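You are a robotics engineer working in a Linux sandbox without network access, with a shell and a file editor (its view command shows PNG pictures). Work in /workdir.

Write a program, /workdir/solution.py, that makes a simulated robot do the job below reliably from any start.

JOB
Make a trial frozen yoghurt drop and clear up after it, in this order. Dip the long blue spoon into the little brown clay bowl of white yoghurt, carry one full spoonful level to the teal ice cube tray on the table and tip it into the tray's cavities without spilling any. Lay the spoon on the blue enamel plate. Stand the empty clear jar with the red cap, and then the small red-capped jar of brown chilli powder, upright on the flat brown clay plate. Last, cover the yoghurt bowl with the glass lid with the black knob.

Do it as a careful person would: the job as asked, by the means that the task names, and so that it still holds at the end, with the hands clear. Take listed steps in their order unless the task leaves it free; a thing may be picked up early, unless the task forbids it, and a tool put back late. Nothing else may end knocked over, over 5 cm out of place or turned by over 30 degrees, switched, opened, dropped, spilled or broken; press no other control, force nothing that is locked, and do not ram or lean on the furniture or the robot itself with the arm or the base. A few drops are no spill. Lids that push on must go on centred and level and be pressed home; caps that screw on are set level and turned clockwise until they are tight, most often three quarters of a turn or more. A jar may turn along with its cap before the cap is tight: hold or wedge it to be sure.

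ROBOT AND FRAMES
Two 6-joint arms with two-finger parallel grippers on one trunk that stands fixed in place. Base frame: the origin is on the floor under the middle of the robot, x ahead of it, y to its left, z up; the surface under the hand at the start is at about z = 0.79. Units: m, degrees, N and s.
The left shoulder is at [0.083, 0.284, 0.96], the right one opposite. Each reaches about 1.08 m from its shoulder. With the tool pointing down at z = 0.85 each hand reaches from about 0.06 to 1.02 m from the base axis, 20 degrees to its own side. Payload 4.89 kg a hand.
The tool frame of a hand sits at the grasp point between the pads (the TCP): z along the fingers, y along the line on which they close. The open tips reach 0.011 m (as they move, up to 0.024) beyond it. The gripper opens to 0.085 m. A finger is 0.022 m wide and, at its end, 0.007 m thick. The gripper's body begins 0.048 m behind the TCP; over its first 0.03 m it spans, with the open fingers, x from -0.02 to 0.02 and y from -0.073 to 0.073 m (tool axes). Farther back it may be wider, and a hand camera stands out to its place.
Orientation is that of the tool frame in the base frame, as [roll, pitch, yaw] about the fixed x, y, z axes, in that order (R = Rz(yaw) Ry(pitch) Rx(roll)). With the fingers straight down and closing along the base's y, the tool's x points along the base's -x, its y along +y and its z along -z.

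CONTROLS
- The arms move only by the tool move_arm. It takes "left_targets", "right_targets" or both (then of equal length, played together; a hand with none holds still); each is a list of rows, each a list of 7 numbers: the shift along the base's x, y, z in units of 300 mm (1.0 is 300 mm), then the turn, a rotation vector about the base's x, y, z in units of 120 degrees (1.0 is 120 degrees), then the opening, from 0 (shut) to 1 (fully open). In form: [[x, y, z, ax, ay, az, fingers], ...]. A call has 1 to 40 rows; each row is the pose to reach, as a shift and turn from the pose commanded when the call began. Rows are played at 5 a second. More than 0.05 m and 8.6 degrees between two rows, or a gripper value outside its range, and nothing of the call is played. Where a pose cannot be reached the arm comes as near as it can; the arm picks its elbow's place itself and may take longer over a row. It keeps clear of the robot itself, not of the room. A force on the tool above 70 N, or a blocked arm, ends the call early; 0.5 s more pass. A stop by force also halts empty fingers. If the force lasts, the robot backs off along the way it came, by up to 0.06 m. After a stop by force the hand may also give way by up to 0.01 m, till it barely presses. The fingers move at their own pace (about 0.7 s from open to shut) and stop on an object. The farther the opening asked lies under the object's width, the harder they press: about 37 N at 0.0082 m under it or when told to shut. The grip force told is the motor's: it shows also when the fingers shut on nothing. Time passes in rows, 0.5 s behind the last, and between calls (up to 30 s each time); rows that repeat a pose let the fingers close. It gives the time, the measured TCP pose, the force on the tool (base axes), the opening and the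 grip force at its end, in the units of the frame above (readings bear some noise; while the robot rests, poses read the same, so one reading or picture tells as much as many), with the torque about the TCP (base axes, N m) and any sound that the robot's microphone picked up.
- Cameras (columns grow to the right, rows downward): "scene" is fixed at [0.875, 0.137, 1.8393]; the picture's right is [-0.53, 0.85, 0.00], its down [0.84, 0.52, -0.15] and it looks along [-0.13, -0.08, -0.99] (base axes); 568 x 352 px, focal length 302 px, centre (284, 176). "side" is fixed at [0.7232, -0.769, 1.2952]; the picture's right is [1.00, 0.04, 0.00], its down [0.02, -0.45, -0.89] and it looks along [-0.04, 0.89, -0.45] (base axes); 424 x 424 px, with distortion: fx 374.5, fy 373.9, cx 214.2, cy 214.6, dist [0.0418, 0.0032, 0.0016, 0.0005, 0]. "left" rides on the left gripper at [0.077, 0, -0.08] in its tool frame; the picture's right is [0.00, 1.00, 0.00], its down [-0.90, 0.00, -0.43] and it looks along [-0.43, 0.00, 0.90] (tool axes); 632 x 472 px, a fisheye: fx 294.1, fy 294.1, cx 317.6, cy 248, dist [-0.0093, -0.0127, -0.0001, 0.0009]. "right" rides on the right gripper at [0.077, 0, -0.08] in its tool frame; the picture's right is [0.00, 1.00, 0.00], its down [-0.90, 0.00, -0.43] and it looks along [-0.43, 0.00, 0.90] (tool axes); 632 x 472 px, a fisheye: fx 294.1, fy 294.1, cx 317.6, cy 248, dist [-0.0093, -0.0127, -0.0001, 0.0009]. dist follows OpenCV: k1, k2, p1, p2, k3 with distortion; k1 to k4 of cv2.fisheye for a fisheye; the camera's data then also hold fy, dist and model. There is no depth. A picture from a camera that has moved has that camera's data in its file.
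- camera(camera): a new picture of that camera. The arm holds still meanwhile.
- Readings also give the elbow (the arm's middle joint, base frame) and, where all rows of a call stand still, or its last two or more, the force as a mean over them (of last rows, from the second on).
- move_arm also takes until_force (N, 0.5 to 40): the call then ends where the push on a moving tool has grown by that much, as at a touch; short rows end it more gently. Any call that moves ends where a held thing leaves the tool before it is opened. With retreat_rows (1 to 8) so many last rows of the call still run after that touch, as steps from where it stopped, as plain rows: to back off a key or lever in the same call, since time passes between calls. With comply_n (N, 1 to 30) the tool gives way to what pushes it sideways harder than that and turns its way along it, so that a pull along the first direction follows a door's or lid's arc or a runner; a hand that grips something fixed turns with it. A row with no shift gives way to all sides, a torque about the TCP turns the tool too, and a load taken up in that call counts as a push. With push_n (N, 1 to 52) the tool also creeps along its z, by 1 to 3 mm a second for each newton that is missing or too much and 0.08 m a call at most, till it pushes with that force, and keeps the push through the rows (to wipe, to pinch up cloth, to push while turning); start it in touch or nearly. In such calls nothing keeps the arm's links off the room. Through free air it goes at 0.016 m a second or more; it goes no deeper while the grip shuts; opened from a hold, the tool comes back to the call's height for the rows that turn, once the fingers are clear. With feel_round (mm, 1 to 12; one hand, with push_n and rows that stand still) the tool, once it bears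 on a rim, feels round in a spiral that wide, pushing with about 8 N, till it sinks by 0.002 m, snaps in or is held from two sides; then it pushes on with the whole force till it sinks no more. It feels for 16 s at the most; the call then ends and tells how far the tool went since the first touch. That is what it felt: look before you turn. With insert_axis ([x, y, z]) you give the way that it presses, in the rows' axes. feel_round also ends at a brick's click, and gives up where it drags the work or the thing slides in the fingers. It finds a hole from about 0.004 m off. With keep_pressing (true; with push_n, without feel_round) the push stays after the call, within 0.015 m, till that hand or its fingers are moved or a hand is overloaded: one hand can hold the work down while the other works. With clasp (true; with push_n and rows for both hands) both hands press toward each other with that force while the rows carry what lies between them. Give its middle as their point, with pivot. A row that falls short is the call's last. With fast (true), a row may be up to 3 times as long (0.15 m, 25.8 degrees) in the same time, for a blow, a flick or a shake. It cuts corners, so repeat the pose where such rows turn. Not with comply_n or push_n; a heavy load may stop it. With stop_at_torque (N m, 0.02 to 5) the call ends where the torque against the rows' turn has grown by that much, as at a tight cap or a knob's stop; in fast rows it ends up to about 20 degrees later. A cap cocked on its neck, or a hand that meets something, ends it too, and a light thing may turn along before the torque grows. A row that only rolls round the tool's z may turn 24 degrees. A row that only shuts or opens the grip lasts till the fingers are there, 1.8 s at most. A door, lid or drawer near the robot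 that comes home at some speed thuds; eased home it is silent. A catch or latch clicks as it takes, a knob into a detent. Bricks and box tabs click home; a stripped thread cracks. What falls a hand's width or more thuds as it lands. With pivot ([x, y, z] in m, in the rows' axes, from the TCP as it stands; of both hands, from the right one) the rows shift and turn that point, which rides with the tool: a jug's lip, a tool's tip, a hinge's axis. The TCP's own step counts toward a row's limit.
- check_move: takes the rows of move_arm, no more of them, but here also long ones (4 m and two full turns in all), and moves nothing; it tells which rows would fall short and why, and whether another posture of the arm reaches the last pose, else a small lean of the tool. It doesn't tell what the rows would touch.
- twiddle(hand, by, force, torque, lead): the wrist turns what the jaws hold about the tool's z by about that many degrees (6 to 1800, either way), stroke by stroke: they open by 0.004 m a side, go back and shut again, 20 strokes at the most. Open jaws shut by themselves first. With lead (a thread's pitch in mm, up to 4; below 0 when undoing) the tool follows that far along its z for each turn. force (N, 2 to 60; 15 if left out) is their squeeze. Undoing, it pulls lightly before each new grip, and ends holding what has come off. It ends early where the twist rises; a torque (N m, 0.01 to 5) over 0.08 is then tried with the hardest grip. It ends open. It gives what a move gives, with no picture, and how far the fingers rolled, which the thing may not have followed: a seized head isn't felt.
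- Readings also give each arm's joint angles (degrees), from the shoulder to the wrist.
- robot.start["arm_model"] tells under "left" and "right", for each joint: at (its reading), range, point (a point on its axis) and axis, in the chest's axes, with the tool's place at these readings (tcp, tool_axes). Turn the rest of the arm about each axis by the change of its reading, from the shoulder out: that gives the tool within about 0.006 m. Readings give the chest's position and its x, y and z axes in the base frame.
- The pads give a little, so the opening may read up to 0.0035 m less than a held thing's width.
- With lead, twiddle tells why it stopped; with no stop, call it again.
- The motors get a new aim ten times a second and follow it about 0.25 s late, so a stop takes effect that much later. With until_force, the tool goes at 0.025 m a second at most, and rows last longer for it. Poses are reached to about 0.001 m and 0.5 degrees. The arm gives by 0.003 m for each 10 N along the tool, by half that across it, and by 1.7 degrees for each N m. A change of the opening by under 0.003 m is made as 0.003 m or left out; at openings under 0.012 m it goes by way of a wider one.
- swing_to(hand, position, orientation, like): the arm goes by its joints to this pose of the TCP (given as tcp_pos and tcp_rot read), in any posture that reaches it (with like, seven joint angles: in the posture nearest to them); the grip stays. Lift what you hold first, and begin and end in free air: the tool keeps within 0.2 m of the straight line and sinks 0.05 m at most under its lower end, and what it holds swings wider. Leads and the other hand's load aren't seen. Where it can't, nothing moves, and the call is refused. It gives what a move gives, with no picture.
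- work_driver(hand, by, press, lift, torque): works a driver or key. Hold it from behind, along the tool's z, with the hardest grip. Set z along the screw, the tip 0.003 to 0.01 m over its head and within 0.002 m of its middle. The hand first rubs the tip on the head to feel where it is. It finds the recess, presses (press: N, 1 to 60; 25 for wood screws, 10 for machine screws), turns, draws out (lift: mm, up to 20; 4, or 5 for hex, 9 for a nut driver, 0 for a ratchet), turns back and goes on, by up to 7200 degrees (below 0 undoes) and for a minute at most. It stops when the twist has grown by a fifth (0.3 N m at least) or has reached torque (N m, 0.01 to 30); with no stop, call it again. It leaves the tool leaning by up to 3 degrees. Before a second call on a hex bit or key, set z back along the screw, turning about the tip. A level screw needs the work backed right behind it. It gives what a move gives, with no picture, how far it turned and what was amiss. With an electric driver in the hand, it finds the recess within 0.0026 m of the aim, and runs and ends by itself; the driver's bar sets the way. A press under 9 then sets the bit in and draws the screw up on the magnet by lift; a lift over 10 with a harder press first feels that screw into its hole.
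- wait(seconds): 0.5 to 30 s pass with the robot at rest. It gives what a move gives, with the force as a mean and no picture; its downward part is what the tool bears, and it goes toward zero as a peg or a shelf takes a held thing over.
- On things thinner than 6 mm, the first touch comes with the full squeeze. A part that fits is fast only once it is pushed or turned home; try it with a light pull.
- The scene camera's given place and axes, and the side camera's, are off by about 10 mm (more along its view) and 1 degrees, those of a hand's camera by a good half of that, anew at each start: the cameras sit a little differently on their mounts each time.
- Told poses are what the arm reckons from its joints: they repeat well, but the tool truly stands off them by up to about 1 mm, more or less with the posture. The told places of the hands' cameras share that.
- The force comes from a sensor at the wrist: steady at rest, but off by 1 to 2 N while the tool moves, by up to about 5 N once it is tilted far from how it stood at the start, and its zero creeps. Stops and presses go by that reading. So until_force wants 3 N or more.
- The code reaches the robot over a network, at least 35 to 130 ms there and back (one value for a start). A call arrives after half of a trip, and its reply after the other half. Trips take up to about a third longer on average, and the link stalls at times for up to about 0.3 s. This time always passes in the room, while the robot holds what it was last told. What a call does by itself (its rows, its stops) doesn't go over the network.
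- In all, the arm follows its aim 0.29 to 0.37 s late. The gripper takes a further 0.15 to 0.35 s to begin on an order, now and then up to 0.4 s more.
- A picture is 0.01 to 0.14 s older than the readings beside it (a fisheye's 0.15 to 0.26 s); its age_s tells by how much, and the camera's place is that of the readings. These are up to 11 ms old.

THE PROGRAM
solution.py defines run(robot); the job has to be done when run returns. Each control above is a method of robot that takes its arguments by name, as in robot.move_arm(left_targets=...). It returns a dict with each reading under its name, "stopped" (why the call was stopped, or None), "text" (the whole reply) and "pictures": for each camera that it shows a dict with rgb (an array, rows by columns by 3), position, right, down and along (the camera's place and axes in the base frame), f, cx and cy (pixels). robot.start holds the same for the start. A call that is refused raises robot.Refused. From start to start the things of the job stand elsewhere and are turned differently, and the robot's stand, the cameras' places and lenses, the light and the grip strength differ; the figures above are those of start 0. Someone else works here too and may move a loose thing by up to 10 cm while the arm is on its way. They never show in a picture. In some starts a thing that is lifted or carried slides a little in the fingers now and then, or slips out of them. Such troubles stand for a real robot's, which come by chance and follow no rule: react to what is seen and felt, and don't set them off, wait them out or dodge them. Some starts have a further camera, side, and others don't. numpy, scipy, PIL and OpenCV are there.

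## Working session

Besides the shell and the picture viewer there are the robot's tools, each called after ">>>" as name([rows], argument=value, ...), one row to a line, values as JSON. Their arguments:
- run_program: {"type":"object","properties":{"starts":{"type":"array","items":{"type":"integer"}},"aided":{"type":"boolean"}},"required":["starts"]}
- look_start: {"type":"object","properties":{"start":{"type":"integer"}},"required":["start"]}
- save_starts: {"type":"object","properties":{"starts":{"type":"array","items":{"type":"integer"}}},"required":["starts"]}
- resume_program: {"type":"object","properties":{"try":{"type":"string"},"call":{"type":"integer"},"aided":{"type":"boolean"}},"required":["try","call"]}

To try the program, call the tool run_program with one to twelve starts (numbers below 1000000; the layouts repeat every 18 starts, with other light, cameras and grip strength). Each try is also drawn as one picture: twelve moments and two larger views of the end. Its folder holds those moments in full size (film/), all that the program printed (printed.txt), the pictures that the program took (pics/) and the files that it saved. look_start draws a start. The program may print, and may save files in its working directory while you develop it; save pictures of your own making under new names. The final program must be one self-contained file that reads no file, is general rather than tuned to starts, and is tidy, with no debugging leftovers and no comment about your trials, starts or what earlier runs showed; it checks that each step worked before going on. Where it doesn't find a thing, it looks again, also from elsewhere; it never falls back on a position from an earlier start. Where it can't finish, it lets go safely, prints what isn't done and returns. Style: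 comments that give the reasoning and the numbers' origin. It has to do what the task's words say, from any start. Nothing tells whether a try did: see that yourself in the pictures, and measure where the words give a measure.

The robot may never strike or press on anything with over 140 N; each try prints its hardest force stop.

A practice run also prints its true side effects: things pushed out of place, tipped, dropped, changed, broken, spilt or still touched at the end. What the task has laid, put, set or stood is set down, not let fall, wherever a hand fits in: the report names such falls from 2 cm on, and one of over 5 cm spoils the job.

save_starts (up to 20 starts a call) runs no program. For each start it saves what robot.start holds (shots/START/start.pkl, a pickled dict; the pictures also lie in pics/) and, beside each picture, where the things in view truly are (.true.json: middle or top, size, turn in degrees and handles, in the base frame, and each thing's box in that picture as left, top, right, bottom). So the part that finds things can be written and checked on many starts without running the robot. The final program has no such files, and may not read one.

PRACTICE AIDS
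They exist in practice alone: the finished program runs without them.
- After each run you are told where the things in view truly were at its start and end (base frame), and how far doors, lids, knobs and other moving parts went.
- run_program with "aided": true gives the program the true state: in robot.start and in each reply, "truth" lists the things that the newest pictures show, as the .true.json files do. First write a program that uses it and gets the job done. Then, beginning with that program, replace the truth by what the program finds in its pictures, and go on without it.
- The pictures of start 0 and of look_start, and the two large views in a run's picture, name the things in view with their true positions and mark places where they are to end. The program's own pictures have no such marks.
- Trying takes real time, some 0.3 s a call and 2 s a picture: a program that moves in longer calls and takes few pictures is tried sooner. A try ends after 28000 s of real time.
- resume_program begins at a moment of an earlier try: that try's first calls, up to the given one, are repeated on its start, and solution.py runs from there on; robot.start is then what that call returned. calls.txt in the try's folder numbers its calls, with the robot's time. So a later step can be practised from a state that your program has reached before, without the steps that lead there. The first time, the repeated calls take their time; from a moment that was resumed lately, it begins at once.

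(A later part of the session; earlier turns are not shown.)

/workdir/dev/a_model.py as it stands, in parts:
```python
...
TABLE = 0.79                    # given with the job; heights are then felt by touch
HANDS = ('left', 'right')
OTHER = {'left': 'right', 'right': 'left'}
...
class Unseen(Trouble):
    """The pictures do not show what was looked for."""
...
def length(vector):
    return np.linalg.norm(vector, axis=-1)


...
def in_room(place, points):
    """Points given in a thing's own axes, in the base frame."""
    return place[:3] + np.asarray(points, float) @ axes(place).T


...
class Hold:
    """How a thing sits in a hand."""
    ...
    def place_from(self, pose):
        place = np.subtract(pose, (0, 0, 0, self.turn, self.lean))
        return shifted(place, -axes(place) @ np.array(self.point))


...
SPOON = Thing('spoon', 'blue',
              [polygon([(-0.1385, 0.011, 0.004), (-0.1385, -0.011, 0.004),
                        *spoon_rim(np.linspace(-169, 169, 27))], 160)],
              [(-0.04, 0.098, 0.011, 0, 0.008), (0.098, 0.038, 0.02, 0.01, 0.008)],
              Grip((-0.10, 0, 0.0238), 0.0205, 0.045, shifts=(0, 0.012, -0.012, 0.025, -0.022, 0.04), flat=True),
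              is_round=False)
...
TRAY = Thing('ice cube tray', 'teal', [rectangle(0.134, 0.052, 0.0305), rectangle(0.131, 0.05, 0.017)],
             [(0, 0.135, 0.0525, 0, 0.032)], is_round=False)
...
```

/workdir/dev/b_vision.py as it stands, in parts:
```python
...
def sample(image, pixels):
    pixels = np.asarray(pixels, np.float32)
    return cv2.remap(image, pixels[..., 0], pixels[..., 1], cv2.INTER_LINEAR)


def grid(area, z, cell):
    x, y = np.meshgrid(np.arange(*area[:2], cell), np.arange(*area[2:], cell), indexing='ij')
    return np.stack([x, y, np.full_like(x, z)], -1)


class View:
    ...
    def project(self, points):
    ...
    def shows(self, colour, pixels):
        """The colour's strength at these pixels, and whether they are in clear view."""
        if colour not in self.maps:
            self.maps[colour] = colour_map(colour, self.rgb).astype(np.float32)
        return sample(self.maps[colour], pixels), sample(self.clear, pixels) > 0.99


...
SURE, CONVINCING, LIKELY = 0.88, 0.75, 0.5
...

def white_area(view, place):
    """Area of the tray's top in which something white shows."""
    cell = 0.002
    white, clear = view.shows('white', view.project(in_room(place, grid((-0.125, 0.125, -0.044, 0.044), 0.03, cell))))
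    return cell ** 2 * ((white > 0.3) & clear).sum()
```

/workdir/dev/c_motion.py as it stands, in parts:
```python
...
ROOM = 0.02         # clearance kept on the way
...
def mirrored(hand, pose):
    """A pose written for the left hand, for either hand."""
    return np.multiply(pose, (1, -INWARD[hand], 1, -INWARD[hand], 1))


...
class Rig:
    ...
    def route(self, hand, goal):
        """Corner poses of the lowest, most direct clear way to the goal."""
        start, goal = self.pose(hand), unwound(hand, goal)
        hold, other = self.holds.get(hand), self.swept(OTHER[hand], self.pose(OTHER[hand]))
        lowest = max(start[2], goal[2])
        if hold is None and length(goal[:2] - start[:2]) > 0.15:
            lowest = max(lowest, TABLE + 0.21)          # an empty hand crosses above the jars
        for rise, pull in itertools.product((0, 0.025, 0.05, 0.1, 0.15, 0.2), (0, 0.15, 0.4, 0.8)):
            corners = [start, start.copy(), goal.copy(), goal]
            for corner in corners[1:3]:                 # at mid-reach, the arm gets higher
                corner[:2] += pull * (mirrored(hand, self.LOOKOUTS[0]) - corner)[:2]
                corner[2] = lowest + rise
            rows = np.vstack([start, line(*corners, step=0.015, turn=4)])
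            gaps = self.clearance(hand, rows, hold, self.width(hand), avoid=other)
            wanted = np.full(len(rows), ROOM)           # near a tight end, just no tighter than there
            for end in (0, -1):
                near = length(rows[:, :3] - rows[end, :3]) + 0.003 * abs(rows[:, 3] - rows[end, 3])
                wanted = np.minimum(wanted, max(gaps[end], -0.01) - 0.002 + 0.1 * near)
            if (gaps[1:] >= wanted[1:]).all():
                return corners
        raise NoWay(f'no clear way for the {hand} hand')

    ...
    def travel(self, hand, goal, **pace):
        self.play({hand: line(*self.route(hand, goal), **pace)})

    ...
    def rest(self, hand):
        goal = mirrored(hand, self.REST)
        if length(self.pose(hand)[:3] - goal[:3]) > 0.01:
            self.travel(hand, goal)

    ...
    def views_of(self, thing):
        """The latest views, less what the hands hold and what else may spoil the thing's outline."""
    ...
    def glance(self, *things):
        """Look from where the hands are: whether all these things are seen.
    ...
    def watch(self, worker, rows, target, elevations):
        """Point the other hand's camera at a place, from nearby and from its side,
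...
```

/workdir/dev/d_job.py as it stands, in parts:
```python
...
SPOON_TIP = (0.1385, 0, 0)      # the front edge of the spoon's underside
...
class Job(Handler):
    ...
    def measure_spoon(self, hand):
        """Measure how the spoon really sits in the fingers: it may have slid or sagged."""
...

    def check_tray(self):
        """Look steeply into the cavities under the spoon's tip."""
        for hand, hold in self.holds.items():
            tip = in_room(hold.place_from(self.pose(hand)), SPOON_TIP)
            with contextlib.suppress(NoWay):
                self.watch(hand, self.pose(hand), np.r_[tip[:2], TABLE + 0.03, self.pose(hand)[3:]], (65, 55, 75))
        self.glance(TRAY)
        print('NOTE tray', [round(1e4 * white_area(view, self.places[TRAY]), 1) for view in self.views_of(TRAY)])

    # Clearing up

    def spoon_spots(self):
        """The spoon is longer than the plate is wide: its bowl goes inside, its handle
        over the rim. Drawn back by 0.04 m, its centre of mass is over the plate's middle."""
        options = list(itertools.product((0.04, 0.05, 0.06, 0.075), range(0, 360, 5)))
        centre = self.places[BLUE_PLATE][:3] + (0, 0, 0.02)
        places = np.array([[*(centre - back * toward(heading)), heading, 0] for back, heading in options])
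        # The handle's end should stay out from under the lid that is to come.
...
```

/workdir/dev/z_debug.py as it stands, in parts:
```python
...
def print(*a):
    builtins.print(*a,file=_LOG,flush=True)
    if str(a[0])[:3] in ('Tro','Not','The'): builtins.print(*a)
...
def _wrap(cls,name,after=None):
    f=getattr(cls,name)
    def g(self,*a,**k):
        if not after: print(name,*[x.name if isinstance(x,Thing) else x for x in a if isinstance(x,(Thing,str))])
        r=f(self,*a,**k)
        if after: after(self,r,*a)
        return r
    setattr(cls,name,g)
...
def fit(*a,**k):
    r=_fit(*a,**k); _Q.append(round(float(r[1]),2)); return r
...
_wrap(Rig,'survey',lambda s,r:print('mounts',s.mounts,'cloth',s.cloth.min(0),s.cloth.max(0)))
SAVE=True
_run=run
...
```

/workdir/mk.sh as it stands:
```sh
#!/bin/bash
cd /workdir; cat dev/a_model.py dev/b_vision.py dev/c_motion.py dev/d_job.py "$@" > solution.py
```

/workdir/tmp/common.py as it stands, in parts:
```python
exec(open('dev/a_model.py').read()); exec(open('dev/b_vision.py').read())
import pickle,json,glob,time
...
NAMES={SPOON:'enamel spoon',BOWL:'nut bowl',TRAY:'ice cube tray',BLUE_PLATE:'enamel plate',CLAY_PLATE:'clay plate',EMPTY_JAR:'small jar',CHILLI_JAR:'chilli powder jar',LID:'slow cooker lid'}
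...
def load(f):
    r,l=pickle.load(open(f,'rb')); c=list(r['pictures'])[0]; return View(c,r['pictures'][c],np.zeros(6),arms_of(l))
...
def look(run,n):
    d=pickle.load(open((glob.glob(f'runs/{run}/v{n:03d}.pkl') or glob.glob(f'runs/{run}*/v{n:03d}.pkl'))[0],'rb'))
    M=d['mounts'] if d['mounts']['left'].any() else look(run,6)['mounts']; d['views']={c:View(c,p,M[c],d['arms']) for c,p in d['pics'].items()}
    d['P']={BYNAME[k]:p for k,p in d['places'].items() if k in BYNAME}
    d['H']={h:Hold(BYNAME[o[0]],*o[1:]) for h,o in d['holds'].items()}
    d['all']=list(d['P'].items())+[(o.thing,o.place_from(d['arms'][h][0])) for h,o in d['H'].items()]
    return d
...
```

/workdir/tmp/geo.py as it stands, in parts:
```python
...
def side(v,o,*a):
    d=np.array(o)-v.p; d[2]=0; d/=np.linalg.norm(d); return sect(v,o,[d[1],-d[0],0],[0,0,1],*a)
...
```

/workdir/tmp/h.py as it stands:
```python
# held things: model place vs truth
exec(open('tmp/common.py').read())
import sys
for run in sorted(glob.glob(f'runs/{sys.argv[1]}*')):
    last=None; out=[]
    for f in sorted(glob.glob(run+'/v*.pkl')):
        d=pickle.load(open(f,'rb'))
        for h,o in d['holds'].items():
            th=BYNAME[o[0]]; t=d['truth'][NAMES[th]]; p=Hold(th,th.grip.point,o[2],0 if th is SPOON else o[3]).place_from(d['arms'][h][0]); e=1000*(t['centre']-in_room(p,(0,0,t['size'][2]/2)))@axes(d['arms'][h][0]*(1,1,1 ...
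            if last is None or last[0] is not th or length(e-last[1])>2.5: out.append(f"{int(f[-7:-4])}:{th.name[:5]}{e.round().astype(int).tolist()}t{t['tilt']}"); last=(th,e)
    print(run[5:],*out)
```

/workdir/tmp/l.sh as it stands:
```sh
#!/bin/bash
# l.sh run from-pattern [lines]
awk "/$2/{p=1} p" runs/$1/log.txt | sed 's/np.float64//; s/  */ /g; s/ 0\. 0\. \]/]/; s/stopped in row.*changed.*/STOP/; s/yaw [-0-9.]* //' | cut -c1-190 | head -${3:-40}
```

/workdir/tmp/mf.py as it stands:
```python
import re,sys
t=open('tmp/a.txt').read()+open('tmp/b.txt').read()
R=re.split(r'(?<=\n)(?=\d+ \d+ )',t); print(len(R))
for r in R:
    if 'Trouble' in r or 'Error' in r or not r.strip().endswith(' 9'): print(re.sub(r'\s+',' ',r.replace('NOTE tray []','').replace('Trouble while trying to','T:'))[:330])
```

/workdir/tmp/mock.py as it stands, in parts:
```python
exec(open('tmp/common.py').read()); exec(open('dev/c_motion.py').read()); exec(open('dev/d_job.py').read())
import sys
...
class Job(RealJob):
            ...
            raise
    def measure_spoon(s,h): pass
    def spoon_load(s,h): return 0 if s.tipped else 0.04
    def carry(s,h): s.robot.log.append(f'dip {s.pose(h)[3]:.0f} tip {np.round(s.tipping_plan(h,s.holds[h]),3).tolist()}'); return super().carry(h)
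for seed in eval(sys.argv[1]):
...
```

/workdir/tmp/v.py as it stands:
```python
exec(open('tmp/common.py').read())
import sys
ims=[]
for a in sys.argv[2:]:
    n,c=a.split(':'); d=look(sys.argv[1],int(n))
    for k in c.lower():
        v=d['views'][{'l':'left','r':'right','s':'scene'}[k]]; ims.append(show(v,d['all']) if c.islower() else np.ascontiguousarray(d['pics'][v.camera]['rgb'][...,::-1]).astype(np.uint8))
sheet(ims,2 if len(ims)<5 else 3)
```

```bash
cd /workdir; python - <<'E'
p='dev/b_vision.py'; s=open(p).read()
a=s.index('def white_area')
s=s[:a]+'''def yoghurt_area(view, tray):
    """Area of the tray's cavities in which yoghurt shows. Shaded, it has over 0.3 of the
    cloth's brightness, and it is as red as it is green, which even a glaring teal is not."""
    cell = 0.002
    pixels = view.project(in_room(tray, grid((-0.12, 0.12, -0.038, 0.038), 0.03, cell)))
    r, g, _ = np.moveaxis(sample(view.rgb, pixels), -1, 0)
    return cell ** 2 * ((r > 0.3) & (r > 0.88 * g) & (sample(view.clear, pixels) > 0.99)).sum()
'''
open(p,'w').write(s)
p='dev/d_job.py'; s=open(p).read()
a=s.index('    def check_tray'); b=s.index('    # Clearing up')
s=s[:a]+'''    def tray_has_yoghurt(self):
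        """A spoonful shows as 4 to 10 cm² from above, and as over 1 cm² from the side."""
        self.glance(TRAY)
        return sum(yoghurt_area(view, self.places[TRAY]) for view in self.views_of(TRAY)) > 0.8e-4

    def check_tray(self):
        """Look steeply into the cavities under the spoon's tip, and if need be from elsewhere."""
        for hand, hold in list(self.holds.items()):
            tip = in_room(hold.place_from(self.pose(hand)), SPOON_TIP)
            with contextlib.suppress(NoWay):
                self.watch(hand, self.pose(hand), np.r_[tip[:2], TABLE + 0.03, self.pose(hand)[3:]], (65, 55, 75))
        lookouts = list(itertools.product(HANDS, self.LOOKOUTS))
        while not self.tray_has_yoghurt():
            if not lookouts:
                raise Unseen('no yoghurt is seen in the tray')
            hand, pose = lookouts.pop(0)
            self.rest(OTHER[hand])
            self.travel(hand, mirrored(hand, pose))

'''+s[b:]
open(p,'w').write(s)
p='dev/z_debug.py'; s=open(p).read()
s=s.replace("SAVE=True","_wrap(Job,'tray_has_yoghurt',lambda s,r:print('NOTE tray',*[round(1e4*yoghurt_area(v,s.places[TRAY])) for v in s.views_of(TRAY)]))\nSAVE=True")
open(p,'w').write(s)
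p='tmp/mock.py'; s=open(p).read()
s=s.replace("    def measure_spoon(s,h): pass\n","    def measure_spoon(s,h): pass\n    def tray_has_yoghurt(s): return True\n")
open(p,'w').write(s)
E
python tmp/mock.py "[7]" "[11]" v v | head -6 | cut -c1-500;  tmp/l.sh 024_start13 '^put left enamel' 12; tmp/l.sh 024_start16 '^put .* yoghurt' 12;  tmp/l.sh 024_start9 '^pick glass' 12
```

```text
7 11 enamel plate by [ 0.05 -0.02] 
NOWAY right [[ 0.5158 -0.094   0.847  70.     -0.    ]
 [ 0.8918 -0.1116  0.8738 20.      0.    ]] [0.0154 0.0177] [0.0154 0.0177] [46.5735 14.1123]
[ 0.105  0.105  0.105  0.105  0.105  0.105  0.105  0.1    0.088 -1.   ] [ 39.  43.  48.  52.  56.  49.  39.  28.  13. -14.]
Trouble while trying to lay the spoon on the enamel plate: no clear way for the right hand.

put left enamel plate
 t 130.5 left 28 [0.7802, -0.0656, 0.8737] [-179.8, 10.2, -169.8] F [0.3, 0.1, 0.3] T [-0.02, 0.1, 0.0] w 0.0185 32.8 
 look 19
 see enamel plate True [ 0.9193 -0.0402 0.79] [0.96] err [-0.7 -0.2] tilt 0 z [0.79, 0.811]
 t 132.9 left 1 [0.7818, -0.0653, 0.8584] [179.8, 9.9, -170.1] F [-0.8, 0.1, 1.1] T [-0.05, -0.1, -0.05] w 0.0185 32.8 
 t 134.5 left 5 [0.7807, -0.0655, 0.8419] [180.0, 10.0, -170.0] F [0.0, 0.1, 1.5] T [0.03, -0.04, 0.01] w 0.0189 32.3 
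 t 136.4 left 16 [0.7804, -0.0656, 0.8375] [-179.8, 10.0, -169.9] F [1.0, 0.9, 0.0] T [-0.17, 0.2, -0.02] w 0.0185 33.3 STOP
let_go left
 t 137.8 left 2 [0.7804, -0.0656, 0.8376] [179.8, 9.6, -170.0] F [0.3, 1.7, -0.1] T [-0.25, 0.03, -0.04] w 0.0449 0.1 
 t 139.5 left 5 [0.7688, -0.068, 0.9064] [-179.8, 10.0, -169.9] F [1.0, 1.0, -0.4] T [-0.12, 0.12, -0.03] w 0.0449 0.0 
 look 20
 see spoon True [ 0.8783 -0.0482 0.814 10.7646 0. ] [1.0] err [0.3 0.8] tilt 2 z [0.805, 0.822]
put left yoghurt bowl
 t 227.1 left 14 [0.6641, 0.0822, 0.9307] [179.9, 0.0, 155.1] F [-0.3, 0.2, -4.4] T [-0.02, -0.07, -0.02] w 0.0428 30.8 
watch left
 t 231.7 right 19 [0.6632, -0.117, 0.8882] [179.8, 44.1, -90.2] F [2.7, -2.9, 1.6] T [0.17, 0.25, 0.25] w 0.0852 0.1 
 look 37
 see yoghurt bowl False [0.6636 0.0821 0.79] [0.46, 0.49, 0.4, 0.29, 0.0, 0.19, 0.0, 0.27, 0.28, 0.0, 0.43] err [ 0.6 -2.9] tilt 0 z [0.79, 0.831]
 t 238.1 right 19 [0.4206, -0.58, 1.0803] [179.9, 0.3, -139.8] F [0.4, -0.3, 0.7] T [0.06, 0.04, 0.01] w 0.0852 0.1 
 t 241.7 left 14 [0.4095, -0.0776, 0.8898] [-179.6, -0.3, 125.4] F [0.1, 0.2, -4.0] T [-0.02, 0.01, 0.03] w 0.0428 30.3 
 look 38
 see yoghurt bowl True [0.6634 0.0821 0.79] [1.0] err [ 0.4 -2.9] tilt 0 z [0.79, 0.831]
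 t 246.9 left 15 [0.6637, 0.0829, 0.9306] [179.9, 0.1, 154.8] F [-0.8, 0.0, -4.6] T [-0.01, -0.13, 0.01] w 0.0428 30.8 
watch left
pick glass lid
 look 34
 see glass lid False [ 0.3479 0.1711 0.79 170. 0. ] [0.0, 0.46, 0.0, 0.0, 0.0, 0.49] err [0.9 1.1] tilt 0 z [0.79, 0.853]
 see glass lid False [ 0.3479 0.1711 0.79 170. 0. ] [0.0, 0.31, 0.39, 0.0, 0.0, 0.3, 0.0, 0.0, 0.0] err [0.9 1.1] tilt 0 z [0.79, 0.853]
 t 228.0 left 12 [0.4998, 0.2201, 1.0795] [-180.0, 0.1, 179.8] F [0.4, 0.5, 0.2] T [-0.05, 0.07, 0.0] w 0.0699 0.0 
 look 35
 see glass lid True [ 0.3482 0.1705 0.79 20. 0. ] [1.0] err [1.2 0.5] tilt 0 z [0.79, 0.853]
 t 232.4 left 11 [0.4192, 0.5805, 1.0804] [179.8, 0.3, 140.3] F [0.4, 0.0, -0.4] T [0.03, 0.05, 0.0] w 0.0699 0.0 
 t 238.7 right 23 [0.348, 0.1711, 0.9204] [179.9, -0.1, -120.1] F [0.3, -0.4, 0.5] T [0.07, 0.04, -0.01] w 0.0699 0.1 
 look 36
 see glass lid True [ 0.3465 0.171 0.79 35. 0. ] [0.96] err [-0.5 1. ] tilt 0 z [0.79, 0.853]
close_on right
```

```bash
cd /workdir; python - <<'E'
p='dev/c_motion.py'; s=open(p).read()
s=s.replace('''        for rise, pull in itertools.product((0, 0.025, 0.05, 0.1, 0.15, 0.2), (0, 0.15, 0.4, 0.8)):
''','''        rises, pulls = (0, 0.025, 0.05, 0.1, 0.15, 0.2), (0, 0.15, 0.4, 0.8)
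        for room, rise, pull in itertools.product((ROOM, ROOM / 3), rises, pulls):
''')
s=s.replace("np.full(len(rows), ROOM)           #","np.full(len(rows), room)           #")
s=s.replace('''            for end in (0, -1):
''','''            for end, overlap in ((0, 0.05), (-1, 0.01)):
''').replace("max(gaps[end], -0.01)","max(gaps[end], -overlap)")
open(p,'w').write(s)
E
(python tmp/mock.py "range(100,104)" "range(18)" > tmp/a.txt 2>&1 &  python tmp/mock.py "[0,3,7,10]" "range(18)" > tmp/b.txt 2>&1; wait); python tmp/mf.py | grep -v "done. sim" | cut -c1-150; ./mk.sh dev/z_debug.py
```

```text
144
10 11 enamel plate by [ 0.1 -0.01] T: lay the spoon on the enamel plate: the spoon cannot be brought where it is needed. T: lay the spoon on the ename
```

>>> run_program(starts=[18,19,20,21,22,23,24,25,26,27,32,33], aided=true)

```text
start 18: the program ran to its end; ended at 274 s after 242 calls; force stops 0; side effects: none; picture: runs/029_start18/film.png
truly, at the start (base frame, m): enamel spoon middle [0.72, -0.139, 0.793], turned -90.0 degrees; nut bowl middle [0.7, 0.078, 0.811], turned -90.0 degrees; ice cube tray middle [0.72, 0.32, 0.806], turned 0.0 degrees; enamel plate middle [0.918, -0.037, 0.801], turned 89.0 degrees; small jar middle [0.88, -0.24, 0.854], turned -90.0 degrees; clay plate middle [0.97, 0.2, 0.801], turned -90.0 degrees; chilli powder jar middle [0.97, 0.39, 0.844], turned -90.0 degrees; slow cooker lid middle [0.424, 0.063, 0.821], turned -119.0 degrees; small jar cap middle [0.88, -0.24, 0.929], turned -90.0 degrees
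truly, at the end (base frame, m): enamel spoon middle [0.879, -0.04, 0.814], turned 5.0 degrees; nut bowl middle [0.7, 0.078, 0.811], turned -90.0 degrees; ice cube tray middle [0.72, 0.32, 0.806], turned 0.0 degrees; enamel plate middle [0.919, -0.037, 0.801], turned 89.0 degrees; small jar middle [0.998, 0.193, 0.858], turned -57.0 degrees; clay plate middle [0.97, 0.2, 0.801], turned -90.0 degrees; chilli powder jar middle [0.934, 0.213, 0.848], turned -99.0 degrees; slow cooker lid middle [0.701, 0.079, 0.863], turned -133.0 degrees
Trouble while trying to cover the bowl with the lid: a move was stopped in row 4 (right hand): the held thing left the tool; the commanded pose is now the measured one.
The job is done.
tilts {'enamel spoon': 2}

start 19: the program ran to its end; ended at 293 s after 236 calls; force stops 0; side effects: none; picture: runs/029_start19/film.png
truly, at the start (base frame, m): enamel spoon middle [0.67, -0.239, 0.793], turned -90.0 degrees; nut bowl middle [0.695, 0.045, 0.811], turned 160.0 degrees; ice cube tray middle [0.67, 0.22, 0.806], turned 0.0 degrees; enamel plate middle [0.92, -0.14, 0.801], turned -90.0 degrees; small jar middle [0.83, -0.34, 0.854], turned -90.0 degrees; clay plate middle [0.92, 0.1, 0.801], turned -90.0 degrees; chilli powder jar middle [0.92, 0.29, 0.844], turned -90.0 degrees; slow cooker lid middle [0.396, -0.008, 0.821], turned 150.0 degrees; small jar cap middle [0.83, -0.34, 0.929], turned -90.0 degrees
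truly, at the end (base frame, m): enamel spoon middle [0.884, -0.13, 0.814], turned -15.0 degrees; nut bowl middle [0.695, 0.045, 0.811], turned 160.0 degrees; ice cube tray middle [0.67, 0.22, 0.806], turned 0.0 degrees; enamel plate middle [0.92, -0.14, 0.801], turned -90.0 degrees; small jar middle [0.946, 0.089, 0.858], turned -70.0 degrees; clay plate middle [0.92, 0.1, 0.801], turned -90.0 degrees; chilli powder jar middle [0.886, 0.123, 0.848], turned -100.0 degrees; slow cooker lid middle [0.697, 0.043, 0.863], turned 174.0 degrees
The job is done.
tilts {'enamel spoon': 3}

start 20: the program ran to its end; ended at 270 s after 218 calls; force stops 0; side effects: none; picture: runs/029_start20/film.png
truly, at the start (base frame, m): enamel spoon middle [0.677, -0.1, 0.793], turned 172.0 degrees; nut bowl middle [0.685, 0.1, 0.811], turned 51.0 degrees; ice cube tray middle [0.72, 0.32, 0.806], turned 0.0 degrees; enamel plate middle [0.97, -0.04, 0.801], turned -90.0 degrees; small jar middle [0.88, -0.24, 0.854], turned -90.0 degrees; clay plate middle [0.97, 0.2, 0.801], turned -90.0 degrees; chilli powder jar middle [0.97, 0.39, 0.844], turned -90.0 degrees; slow cooker lid middle [0.452, 0.192, 0.821], turned 2.0 degrees; chilli powder jar cap middle [0.97, 0.39, 0.909], turned -90.0 degrees; small jar cap middle [0.88, -0.24, 0.929], turned -90.0 degrees
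truly, at the end (base frame, m): enamel spoon middle [0.933, -0.023, 0.814], turned -25.0 degrees; nut bowl middle [0.685, 0.1, 0.811], turned 51.0 degrees; ice cube tray middle [0.72, 0.32, 0.806], turned 0.0 degrees; enamel plate middle [0.97, -0.04, 0.801], turned -90.0 degrees; small jar middle [1.0, 0.192, 0.858], turned -60.0 degrees; clay plate middle [0.97, 0.2, 0.801], turned -90.0 degrees; chilli powder jar middle [0.934, 0.21, 0.848], turned -100.0 degrees; slow cooker lid middle [0.685, 0.098, 0.863], turned 12.0 degrees
The job is done.
tilts {'enamel spoon': 1}

start 21: the program ran to its end; ended at 297 s after 263 calls; force stops 0; side effects: none; picture: runs/029_start21/film.png
truly, at the start (base frame, m): enamel spoon middle [0.585, -0.095, 0.793], turned 5.0 degrees; nut bowl middle [0.68, 0.122, 0.811], turned -23.0 degrees; ice cube tray middle [0.67, 0.32, 0.806], turned 0.0 degrees; enamel plate middle [0.92, -0.04, 0.801], turned -90.0 degrees; small jar middle [0.83, -0.24, 0.854], turned -90.0 degrees; clay plate middle [0.92, 0.2, 0.801], turned -90.0 degrees; chilli powder jar middle [0.92, 0.39, 0.844], turned -90.0 degrees; slow cooker lid middle [0.468, 0.061, 0.821], turned -91.0 degrees; small jar cap middle [0.83, -0.24, 0.929], turned -90.0 degrees; chilli powder jar cap middle [0.92, 0.39, 0.909], turned -90.0 degrees
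truly, at the end (base frame, m): enamel spoon middle [0.871, -0.025, 0.813], turned -17.0 degrees; nut bowl middle [0.68, 0.122, 0.811], turned -23.0 degrees; ice cube tray middle [0.67, 0.32, 0.806], turned 0.0 degrees; enamel plate middle [0.921, -0.041, 0.801], turned -90.0 degrees; small jar middle [0.949, 0.194, 0.858], turned -60.0 degrees; clay plate middle [0.92, 0.2, 0.801], turned -90.0 degrees; chilli powder jar middle [0.884, 0.213, 0.848], turned -100.0 degrees; slow cooker lid middle [0.679, 0.122, 0.863], turned -86.0 degrees
Trouble while trying to tip a spoonful of yoghurt into the tray: the spoon slipped out of the hand.
Trouble while trying to cover the bowl with the lid: a move was stopped in row 4 (left hand): the held thing left the tool; the commanded pose is now the measured one.
The job is done.
tilts {'enamel spoon': 3}

start 22: the program ran to its end; ended at 271 s after 225 calls; force stops 0; side effects: none; picture: runs/029_start22/film.png
truly, at the start (base frame, m): enamel spoon middle [0.635, -0.041, 0.793], turned -174.0 degrees; nut bowl middle [0.67, 0.165, 0.811], turned -31.0 degrees; ice cube tray middle [0.67, 0.37, 0.806], turned 0.0 degrees; enamel plate middle [1.013, 0.011, 0.801], turned -89.0 degrees; small jar middle [0.83, -0.19, 0.854], turned -90.0 degrees; clay plate middle [0.92, 0.25, 0.801], turned -90.0 degrees; chilli powder jar middle [0.92, 0.44, 0.844], turned -90.0 degrees; slow cooker lid middle [0.368, 0.265, 0.821], turned -63.0 degrees; small jar cap middle [0.83, -0.19, 0.929], turned -90.0 degrees; chilli powder jar cap middle [0.92, 0.44, 0.909], turned -90.0 degrees
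truly, at the end (base frame, m): enamel spoon middle [0.979, 0.026, 0.814], turned -25.0 degrees; nut bowl middle [0.67, 0.165, 0.811], turned -31.0 degrees; ice cube tray middle [0.67, 0.37, 0.806], turned 0.0 degrees; enamel plate middle [1.013, 0.011, 0.801], turned -89.0 degrees; small jar middle [0.949, 0.245, 0.858], turned -60.0 degrees; clay plate middle [0.92, 0.25, 0.801], turned -90.0 degrees; chilli powder jar middle [0.884, 0.264, 0.848], turned -100.0 degrees; slow cooker lid middle [0.672, 0.157, 0.863], turned -89.0 degrees
The job is done.
tilts {'enamel spoon': 1}

start 23: the program ran to its end; ended at 278 s after 235 calls; force stops 0; side effects: none; picture: runs/029_start23/film.png
truly, at the start (base frame, m): enamel spoon middle [0.67, -0.139, 0.793], turned -90.0 degrees; nut bowl middle [0.576, 0.11, 0.811], turned 46.0 degrees; ice cube tray middle [0.67, 0.32, 0.806], turned 0.0 degrees; enamel plate middle [0.92, -0.04, 0.801], turned -90.0 degrees; small jar middle [0.83, -0.24, 0.854], turned -90.0 degrees; clay plate middle [0.92, 0.2, 0.801], turned -90.0 degrees; chilli powder jar middle [0.92, 0.39, 0.844], turned -90.0 degrees; slow cooker lid middle [0.463, -0.146, 0.821], turned 9.0 degrees; small jar cap middle [0.83, -0.24, 0.929], turned -90.0 degrees
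truly, at the end (base frame, m): enamel spoon middle [0.885, -0.02, 0.814], turned -30.0 degrees; nut bowl middle [0.577, 0.11, 0.811], turned 46.0 degrees; ice cube tray middle [0.67, 0.32, 0.806], turned 0.0 degrees; enamel plate middle [0.92, -0.04, 0.801], turned -90.0 degrees; small jar middle [0.948, 0.193, 0.858], turned -60.0 degrees; clay plate middle [0.92, 0.2, 0.801], turned -90.0 degrees; chilli powder jar middle [0.88, 0.21, 0.848], turned -100.0 degrees; slow cooker lid middle [0.575, 0.107, 0.863], turned 24.0 degrees
The job is done.
tilts {'enamel spoon': 3}

start 24: the program ran to its end; ended at 261 s after 218 calls; force stops 0; side effects: none; picture: runs/029_start24/film.png
truly, at the start (base frame, m): enamel spoon middle [0.67, -0.139, 0.793], turned -90.0 degrees; nut bowl middle [0.657, 0.129, 0.811], turned -81.0 degrees; ice cube tray middle [0.67, 0.32, 0.806], turned 0.0 degrees; enamel plate middle [0.92, -0.04, 0.801], turned -90.0 degrees; small jar middle [0.83, -0.24, 0.854], turned -90.0 degrees; clay plate middle [0.92, 0.2, 0.801], turned -90.0 degrees; chilli powder jar middle [0.92, 0.39, 0.844], turned -90.0 degrees; slow cooker lid middle [0.343, 0.0, 0.821], turned -124.0 degrees; small jar cap middle [0.83, -0.24, 0.929], turned -90.0 degrees; chilli powder jar cap middle [0.92, 0.39, 0.909], turned -90.0 degrees
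truly, at the end (base frame, m): enamel spoon middle [0.887, -0.022, 0.814], turned -30.0 degrees; nut bowl middle [0.657, 0.129, 0.811], turned -81.0 degrees; ice cube tray middle [0.67, 0.32, 0.806], turned 0.0 degrees; enamel plate middle [0.92, -0.04, 0.801], turned -90.0 degrees; small jar middle [0.948, 0.194, 0.858], turned -60.0 degrees; clay plate middle [0.92, 0.2, 0.801], turned -90.0 degrees; chilli powder jar middle [0.882, 0.212, 0.848], turned -100.0 degrees; slow cooker lid middle [0.658, 0.13, 0.863], turned -89.0 degrees
The job is done.
tilts {'enamel spoon': 3}

start 25: the program ran to its end; ended at 264 s after 225 calls; force stops 0; side effects: none; picture: runs/029_start25/film.png
truly, at the start (base frame, m): enamel spoon middle [0.531, -0.266, 0.793], turned -92.0 degrees; nut bowl middle [0.691, 0.075, 0.811], turned -50.0 degrees; ice cube tray middle [0.67, 0.32, 0.806], turned 0.0 degrees; enamel plate middle [0.92, -0.04, 0.801], turned -90.0 degrees; small jar middle [0.83, -0.24, 0.854], turned -90.0 degrees; clay plate middle [0.92, 0.2, 0.801], turned -90.0 degrees; chilli powder jar middle [0.92, 0.39, 0.844], turned -90.0 degrees; slow cooker lid middle [0.41, 0.081, 0.821], turned 127.0 degrees; small jar cap middle [0.83, -0.24, 0.929], turned -90.0 degrees; chilli powder jar cap middle [0.92, 0.39, 0.909], turned -90.0 degrees
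truly, at the end (base frame, m): enamel spoon middle [0.881, -0.045, 0.814], turned 5.0 degrees; nut bowl middle [0.691, 0.075, 0.811], turned -50.0 degrees; ice cube tray middle [0.67, 0.32, 0.806], turned 0.0 degrees; enamel plate middle [0.92, -0.04, 0.801], turned -90.0 degrees; small jar middle [0.948, 0.194, 0.858], turned -60.0 degrees; clay plate middle [0.92, 0.2, 0.801], turned -90.0 degrees; chilli powder jar middle [0.882, 0.211, 0.848], turned -100.0 degrees; slow cooker lid middle [0.692, 0.068, 0.863], turned 108.0 degrees
The job is done.
tilts {'enamel spoon': 1}

start 26: the program ran to its end; ended at 269 s after 219 calls; force stops 0; side effects: none; picture: runs/029_start26/film.png
truly, at the start (base frame, m): enamel spoon middle [0.592, -0.108, 0.793], turned 0.0 degrees; nut bowl middle [0.649, 0.121, 0.811], turned -31.0 degrees; ice cube tray middle [0.67, 0.32, 0.806], turned 0.0 degrees; enamel plate middle [0.92, -0.04, 0.801], turned -90.0 degrees; small jar middle [0.83, -0.24, 0.854], turned -90.0 degrees; clay plate middle [0.92, 0.2, 0.801], turned -90.0 degrees; chilli powder jar middle [0.92, 0.39, 0.844], turned -90.0 degrees; slow cooker lid middle [0.37, 0.179, 0.821], turned 180.0 degrees; small jar cap middle [0.83, -0.24, 0.929], turned -90.0 degrees; chilli powder jar cap middle [0.92, 0.39, 0.909], turned -90.0 degrees
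truly, at the end (base frame, m): enamel spoon middle [0.887, -0.02, 0.814], turned -30.0 degrees; nut bowl middle [0.649, 0.121, 0.811], turned -31.0 degrees; ice cube tray middle [0.67, 0.32, 0.806], turned 0.0 degrees; enamel plate middle [0.92, -0.04, 0.801], turned -90.0 degrees; small jar middle [0.948, 0.193, 0.858], turned -60.0 degrees; clay plate middle [0.92, 0.2, 0.801], turned -90.0 degrees; chilli powder jar middle [0.882, 0.211, 0.848], turned -93.0 degrees; slow cooker lid middle [0.648, 0.121, 0.863], turned 154.0 degrees
The job is done.
tilts {'enamel spoon': 3}

start 27: the program ran to its end; ended at 274 s after 226 calls; force stops 0; side effects: none; picture: runs/029_start27/film.png
truly, at the start (base frame, m): enamel spoon middle [0.67, -0.189, 0.793], turned -90.0 degrees; nut bowl middle [0.532, -0.06, 0.811], turned 146.0 degrees; ice cube tray middle [0.67, 0.27, 0.806], turned 0.0 degrees; enamel plate middle [0.92, -0.09, 0.801], turned -90.0 degrees; small jar middle [0.83, -0.29, 0.854], turned -90.0 degrees; clay plate middle [0.92, 0.15, 0.801], turned -90.0 degrees; chilli powder jar middle [0.92, 0.34, 0.844], turned -90.0 degrees; slow cooker lid middle [0.347, 0.17, 0.821], turned -175.0 degrees; small jar cap middle [0.83, -0.29, 0.929], turned -90.0 degrees; chilli powder jar cap middle [0.92, 0.34, 0.909], turned -90.0 degrees
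truly, at the end (base frame, m): enamel spoon middle [0.887, -0.073, 0.814], turned -30.0 degrees; nut bowl middle [0.532, -0.06, 0.811], turned 146.0 degrees; ice cube tray middle [0.67, 0.27, 0.806], turned 0.0 degrees; enamel plate middle [0.92, -0.09, 0.801], turned -90.0 degrees; small jar middle [0.949, 0.141, 0.858], turned -70.0 degrees; clay plate middle [0.92, 0.15, 0.801], turned -90.0 degrees; chilli powder jar middle [0.883, 0.16, 0.848], turned -100.0 degrees; slow cooker lid middle [0.535, -0.061, 0.863], turned 155.0 degrees
The job is done.
tilts {'enamel spoon': 3}

start 32: the program ran to its end; ended at 267 s after 234 calls; force stops 0; side effects: none; picture: runs/029_start32/film.png
truly, at the start (base frame, m): enamel spoon middle [0.67, -0.139, 0.793], turned -90.0 degrees; nut bowl middle [0.682, 0.106, 0.811], turned 14.0 degrees; ice cube tray middle [0.67, 0.32, 0.806], turned 0.0 degrees; enamel plate middle [0.92, -0.04, 0.801], turned -90.0 degrees; small jar middle [0.83, -0.24, 0.854], turned -90.0 degrees; clay plate middle [0.92, 0.2, 0.801], turned -90.0 degrees; chilli powder jar middle [0.92, 0.39, 0.844], turned -90.0 degrees; slow cooker lid middle [0.348, -0.026, 0.821], turned 63.0 degrees; small jar cap middle [0.83, -0.24, 0.929], turned -90.0 degrees
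truly, at the end (base frame, m): enamel spoon middle [0.882, -0.036, 0.814], turned -5.0 degrees; nut bowl middle [0.682, 0.106, 0.811], turned 15.0 degrees; ice cube tray middle [0.67, 0.32, 0.806], turned 0.0 degrees; enamel plate middle [0.922, -0.04, 0.801], turned -91.0 degrees; small jar middle [0.949, 0.193, 0.858], turned -60.0 degrees; clay plate middle [0.92, 0.2, 0.801], turned -90.0 degrees; chilli powder jar middle [0.884, 0.21, 0.848], turned -100.0 degrees; slow cooker lid middle [0.681, 0.104, 0.863], turned 105.0 degrees
The job is done.
tilts {'enamel spoon': 1}

start 33: the program ran to its end; ended at 263 s after 223 calls; force stops 0; side effects: none; picture: runs/029_start33/film.png
truly, at the start (base frame, m): enamel spoon middle [0.546, -0.118, 0.793], turned 2.0 degrees; nut bowl middle [0.689, 0.163, 0.811], turned -173.0 degrees; ice cube tray middle [0.72, 0.32, 0.806], turned 0.0 degrees; enamel plate middle [0.97, -0.04, 0.801], turned -90.0 degrees; small jar middle [0.88, -0.24, 0.854], turned -90.0 degrees; clay plate middle [0.97, 0.2, 0.801], turned -90.0 degrees; chilli powder jar middle [0.97, 0.39, 0.844], turned -90.0 degrees; slow cooker lid middle [0.461, 0.12, 0.821], turned -9.0 degrees; small jar cap middle [0.88, -0.24, 0.929], turned -90.0 degrees
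truly, at the end (base frame, m): enamel spoon middle [0.936, -0.025, 0.814], turned -25.0 degrees; nut bowl middle [0.689, 0.163, 0.811], turned -173.0 degrees; ice cube tray middle [0.72, 0.32, 0.806], turned 0.0 degrees; enamel plate middle [0.97, -0.04, 0.801], turned -90.0 degrees; small jar middle [1.0, 0.192, 0.858], turned -60.0 degrees; clay plate middle [0.97, 0.2, 0.801], turned -90.0 degrees; chilli powder jar middle [0.935, 0.206, 0.848], turned -101.0 degrees; slow cooker lid middle [0.693, 0.161, 0.863], turned 7.0 degrees
The job is done.
tilts {'enamel spoon': 1}
```

```bash
cd /workdir; cp -r dev dev_bak2; python tmp/s.py 029 | sed 's/Trouble while trying to [^:]*:/T:/g; s/; the commanded pose is now the measured one//g; s/load 0.0/l/g; s/NOTE //'; python tmp/h.py 029 | sed 's/ [0-9]*:[a-z]*\[-\?[012], -\?[012], -\?[012]\]t[01]\b//g'; tmp/l.sh 029_start18 'left the tool' 8; tmp/l.sh 029_start21 'left the tool' 3
```

```text
029_start18 13:l33; 14:l33; 16:l00; 17:tray 0 0 5; 25:chilli jar unseen; 26:empty jar unseen; 26:empty jar unseen; 26:empty jar 6; 32:empty jar 6; 36:T: a move was stopped in row 4 (right hand): the held thing left the tool.; 43:spoon 6
029_start19 MOVED@9 enamel spoon [65, 22, 0] t0; 16:l32; 17:l31; 19:l00; 20:tray 0 0 6
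029_start20 13:l34; 14:l38; 16:l00; 17:tray 1 0 6
029_start21 MOVED@8 slow cooker lid [-15, 89, 0] t0; 9:T: the spoon slipped out of the hand.; 16:l31; 17:l36; 19:l00; 20:tray 5 0 5; 39:T: a move was stopped in row 4 (left hand): the held thing left the tool.; 46:spoon 5
029_start22 13:l33; 14:l39; 16:l00; 17:tray 9 0 5; 37:yoghurt bowl 9; 38:yoghurt bowl 8
029_start23 MOVED@9 enamel spoon [-21, -95, 0] t0; 16:l35; 17:l39; 19:l00; 20:tray 0 0 7; 28:chilli jar unseen; 34:empty jar unseen
029_start24 13:l32; 14:l38; 16:l00; 17:tray 4 0 7; 37:yoghurt bowl 6
029_start25 13:l33; 14:l38; 16:l00; 17:tray 5 0 6; 37:yoghurt bowl 8; 38:yoghurt bowl 8
029_start26 13:l35; 14:l33; 16:l00; 17:tray 7 0 5; 37:yoghurt bowl 7
029_start27 13:l33; 14:l39; 16:l00; 17:tray 0 0 7; 31:empty jar unseen; 34:glass lid unseen; 34:glass lid unseen
029_start32 MOVED@9 enamel spoon [-38, -55, 0] t0; 16:l34; 17:l36; 19:l00; 20:tray 3 0 5
029_start33 13:l33; 14:l36; 16:l00; 17:tray 0 0 5; 31:empty jar 5; 33:yoghurt bowl unseen; 33:yoghurt bowl unseen
029_start18 14:spoon[-1, 0, -11]t4 15:spoon[-5, 0, -10]t29 16:spoon[0, 0, -11]t0 19:spoon[-1, 0, -19]t5 25:empty[-1, -1, -31]t0
029_start19 15:spoon[-3, 0, -7]t35 16:spoon[1, 0, -8]t1 18:spoon[-2, 0, -8]t29 19:spoon[1, 0, -13]t3
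029_start20
029_start21 22:spoon[0, 0, -8]t3
029_start22
029_start23
029_start24
029_start25
029_start26 11:spoon[0, 0, -7]t3 12:spoon[-3, 0, -5]t31 13:spoon[0, 0, -7]t1 14:spoon[0, 0, -15]t3 15:spoon[-6, 0, -13]t29 16:spoon[2, 0, -15]t0
029_start27
029_start32 15:spoon[-3, 0, -7]t34 16:spoon[1, 0, -8]t0 18:spoon[-3, 0, -7]t29 19:spoon[1, 0, -18]t5 22:spoon[2, 0, -30]t6
029_start33
 t 224.9 right 4 [0.4243, 0.0624, 0.8907] [-179.7, 0.0, -130.0] F [-0.5, 0.0, 0.0] T [-0.01, -0.07, -0.01] w 0.0288 1.5 stopped in row 4 (right hand): the held thing left the tool; the comma
Trouble while trying to cover the bowl with the lid: a move was stopped in row 4 (right hand): the held thing left the tool; the commanded pose is now the measured one.
 t 225.8 left 1 [0.4198, 0.5793, 1.0802] [179.8, 0.0, 139.8] F [0.2, -0.3, -0.2] T [0.06, 0.02, 0.01] w 0.0706 0.1 
 t 227.3 right 4 [0.4245, 0.0619, 0.9408] [-179.7, 0.0, -130.0] F [-1.1, 0.4, -0.4] T [-0.06, -0.15, 0.0] w 0.0 17.1 
 t 229.2 right 2 [0.4245, 0.0619, 0.9406] [179.9, -0.1, -130.0] F [0.0, 0.0, -1.2] T [-0.01, -0.01, -0.02] w 0.0853 0.0 
 look 37
 see yoghurt bowl True [0.7001 0.079 0.79] [0.99] err [0.1 1. ] tilt 0 z [0.79, 0.831]
fetch glass lid
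 t 62.6 left 4 [0.4854, -0.1032, 0.8553] [179.9, 0.0, -175.3] F [-0.3, -0.1, -0.2] T [0.01, -0.03, -0.04] w 0.0 21.9 stopped in row 4 (left hand): the held thing left the tool; the commanded
Trouble while trying to tip a spoonful of yoghurt into the tray: the spoon slipped out of the hand.
 t 64.2 left 4 [0.4852, -0.1029, 0.9053] [179.9, 0.0, -175.3] F [0.0, -0.2, -0.5] T [0.02, 0.0, -0.03] w 0.0 21.9 
```

```bash
cd /workdir; tmp/l.sh 029_start18 '^ look 24' 20; python tmp/v.py 029_start18 24:L 25:L 26:l 25:s
```

```text
 look 24
 t 157.3 left 2 [0.8806, -0.2405, 0.9236] [179.7, 44.9, 139.8] F [-0.2, -0.6, -0.3] T [-0.02, -0.1, 0.07] w 0.0634 21.0 
 t 159.4 left 4 [0.8809, -0.2408, 0.9631] [179.6, 44.9, 139.8] F [0.4, -0.7, -1.5] T [0.01, -0.05, 0.03] w 0.0623 20.8 
put left clay plate
 t 165.1 left 24 [0.9985, 0.1945, 0.9701] [-179.8, 45.0, 170.3] F [-0.3, -0.6, -0.6] T [-0.01, -0.06, 0.11] w 0.0623 20.9 
 look 25
 see chilli jar False [0.9684 0.3894 0.79] [0.0, 0.5, 0.54] err [-1.6 -0.6] tilt 0 z [0.79, 0.899]
 see clay plate True [0.9716 0.1996 0.79] [0.87, 0.87, 0.9] err [ 1.6 -0.4] tilt 0 z [0.79, 0.811]
 t 167.5 left 1 [0.999, 0.1933, 0.9578] [-180.0, 45.2, 170.1] F [-0.3, -1.1, 3.9] T [0.07, -0.03, 0.1] w 0.0623 20.2 
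 t 168.6 left 5 [0.9987, 0.193, 0.9577] [179.8, 45.4, 170.0] F [0.3, -0.8, 1.7] T [0.02, -0.03, 0.08] w 0.0623 20.9 STOP
let_go left
 t 170.1 left 2 [0.9988, 0.1931, 0.9578] [-179.5, 45.2, 170.4] F [0.2, -0.5, 0.8] T [0.0, 0.02, 0.06] w 0.085 0.1 
 t 171.7 left 5 [0.95, 0.2018, 1.0066] [179.8, 45.1, 169.9] F [0.1, -0.9, 0.3] T [0.05, -0.05, 0.11] w 0.085 0.1 
 look 26
 see empty jar False [ 0.9995 0.1935 0.8247 30.0545 0. ] [0.34, 0.0, 0.0] err [1.5 0.5] tilt 0 z [0.794, 0.923]
 see empty jar False [ 0.9995 0.1935 0.8247 30.0545 0. ] [0.34, 0.0, 0.0] err [1.5 0.5] tilt 0 z [0.794, 0.923]
 see empty jar True [1.0038 0.1927 0.79] [0.34, 0.95] err [ 5.8 -0.3] tilt 0 z [0.794, 0.923]
 look 27
 see clay plate True [0.971 0.1995 0.79] [0.91] err [ 1. -0.5] tilt 0 z [0.79, 0.811]
fetch chilli jar
```

View /workdir/tmp/m.png

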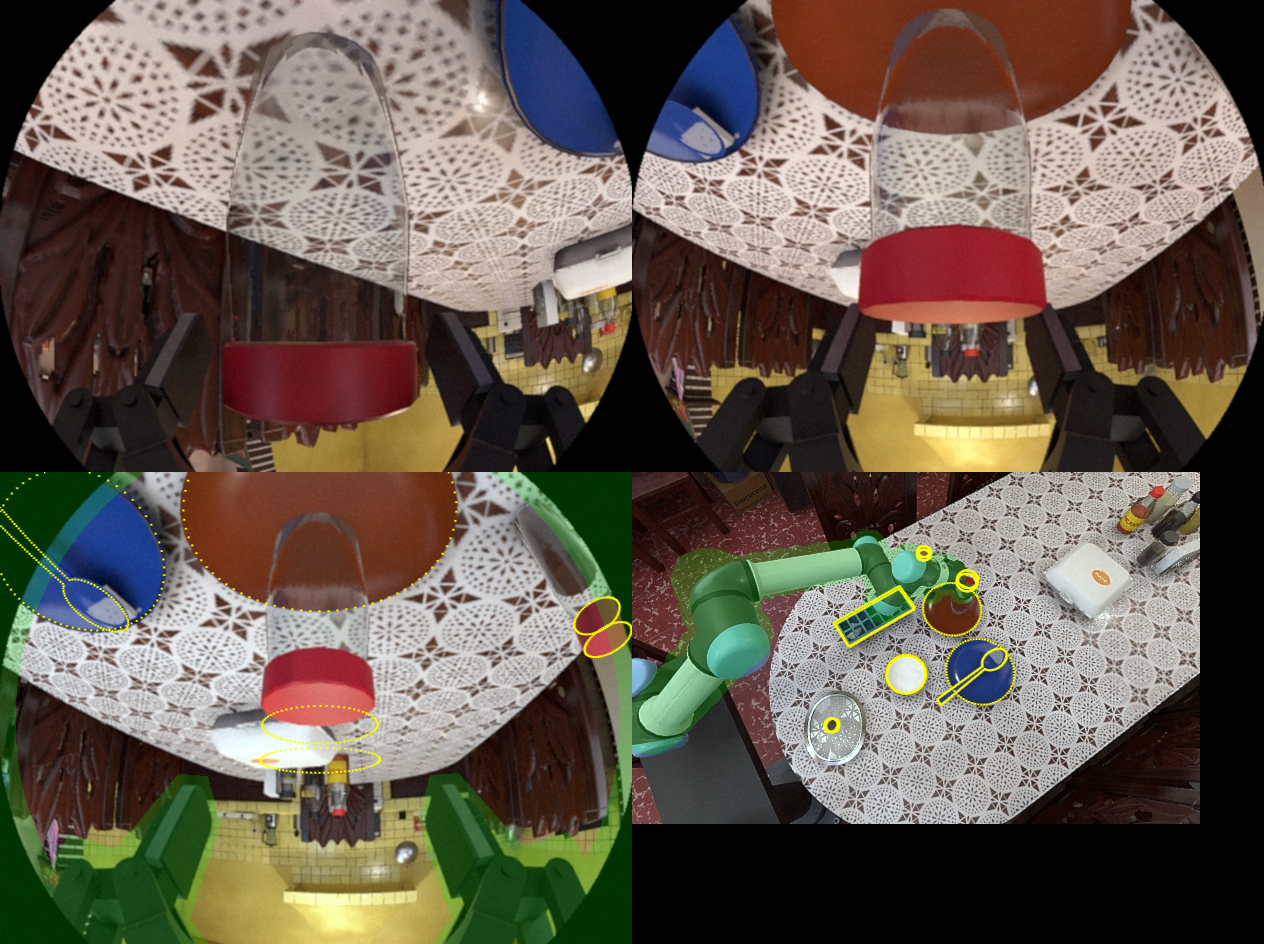

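```bash
cd /workdir; cat > tmp/t6.py <<'E'
exec(open('tmp/r.py').read())
R=collections.defaultdict(list)
for run in sorted(glob.glob('runs/029*')+glob.glob('runs/024*')+glob.glob('runs/023*')):
    F=sorted(glob.glob(run+'/v*.pkl')); H=[{o[0] for o in pickle.load(open(f,'rb'))['holds'].values()} for f in F]+[set()]
    for i,f in enumerate(F):
        if not H[i] or (H[i]=={'spoon'} and H[i-1] and H[i+1]): continue
        d=look(run[5:]+'/',i+1); h,hold=list(d['H'].items())[0]; th=hold.thing; pose=d['arms'][h][0]; t=d['truth'][NAMES[th]]
        if th is SPOON:
            held=lambda n:Hold(th,np.add(hold.point,(n[0],0,0)),0,hold.lean+n[1]); G=itertools.product((0,-0.015,0.015),(0,6,-6,12,18))
        else:
            held=lambda n:Hold(th,np.add(hold.point,n),hold.turn,hold.lean); G=[(0,0,s) for s in (0,0.012,0.024,0.036)]
        fits=[]
        for g in G:
            fits.append(fit(th,[d['views'][h]],lambda n:held(n).place_from(pose),g,0.08 if th is SPOON else 0.2))
            if fits[-1][1]>CONVINCING: break
        n,q=max(fits,key=lambda x:x[1]); p=held(n).place_from(pose); e=1000*(in_room(p,(0,0,t['size'][2]/2))-t['centre'])
        R[th.name+('2' if th is SPOON and H[i-1] else '')].append((q,length(e[:2]),e[2],run[5:],i+1,n))
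for k,v in R.items():
    a=np.array([x[:3] for x in v]); print(k,len(v),'q',np.percentile(a[:,0],[0,10,50]).round(2),'xy',np.percentile(a[:,1],[50,90,100]).round(1),'z',np.percentile(a[:,2],[0,10,50,90,100]).round(1))
print([x for x in R['empty jar'] if 'start18' in x[3]])
E
python tmp/t6.py
```

```text
spoon 28 q [0.65 0.85 0.96] xy [ 1.   2.9 16.4] z [-17.9  -4.2   0.4  30.1  57.5]
spoon2 28 q [0.5  0.57 0.74] xy [1.4 4.5 7.7] z [-7.  -4.9 11.8 30.9 50.7]
empty jar 27 q [0.65 0.79 1.  ] xy [ 6.6 21.1 52.5] z [-30.2  -8.1  -0.9   1.1   1.6]
chilli jar 27 q [0.   0.   0.95] xy [13.1 14.4 29.2] z [-31.4   1.   18.2  21.7  23.1]
glass lid 35 q [0.64 0.7  0.81] xy [ 8.7 16.7 21.4] z [-33.  -16.1  12.9  24.6  31.1]
[(np.float64(0.6666666666666666), np.float64(23.58223198969816), np.float64(-11.202185623191196), '029_start18', 25, array([-0.0175,  0.0137,  0.0422]))]
```

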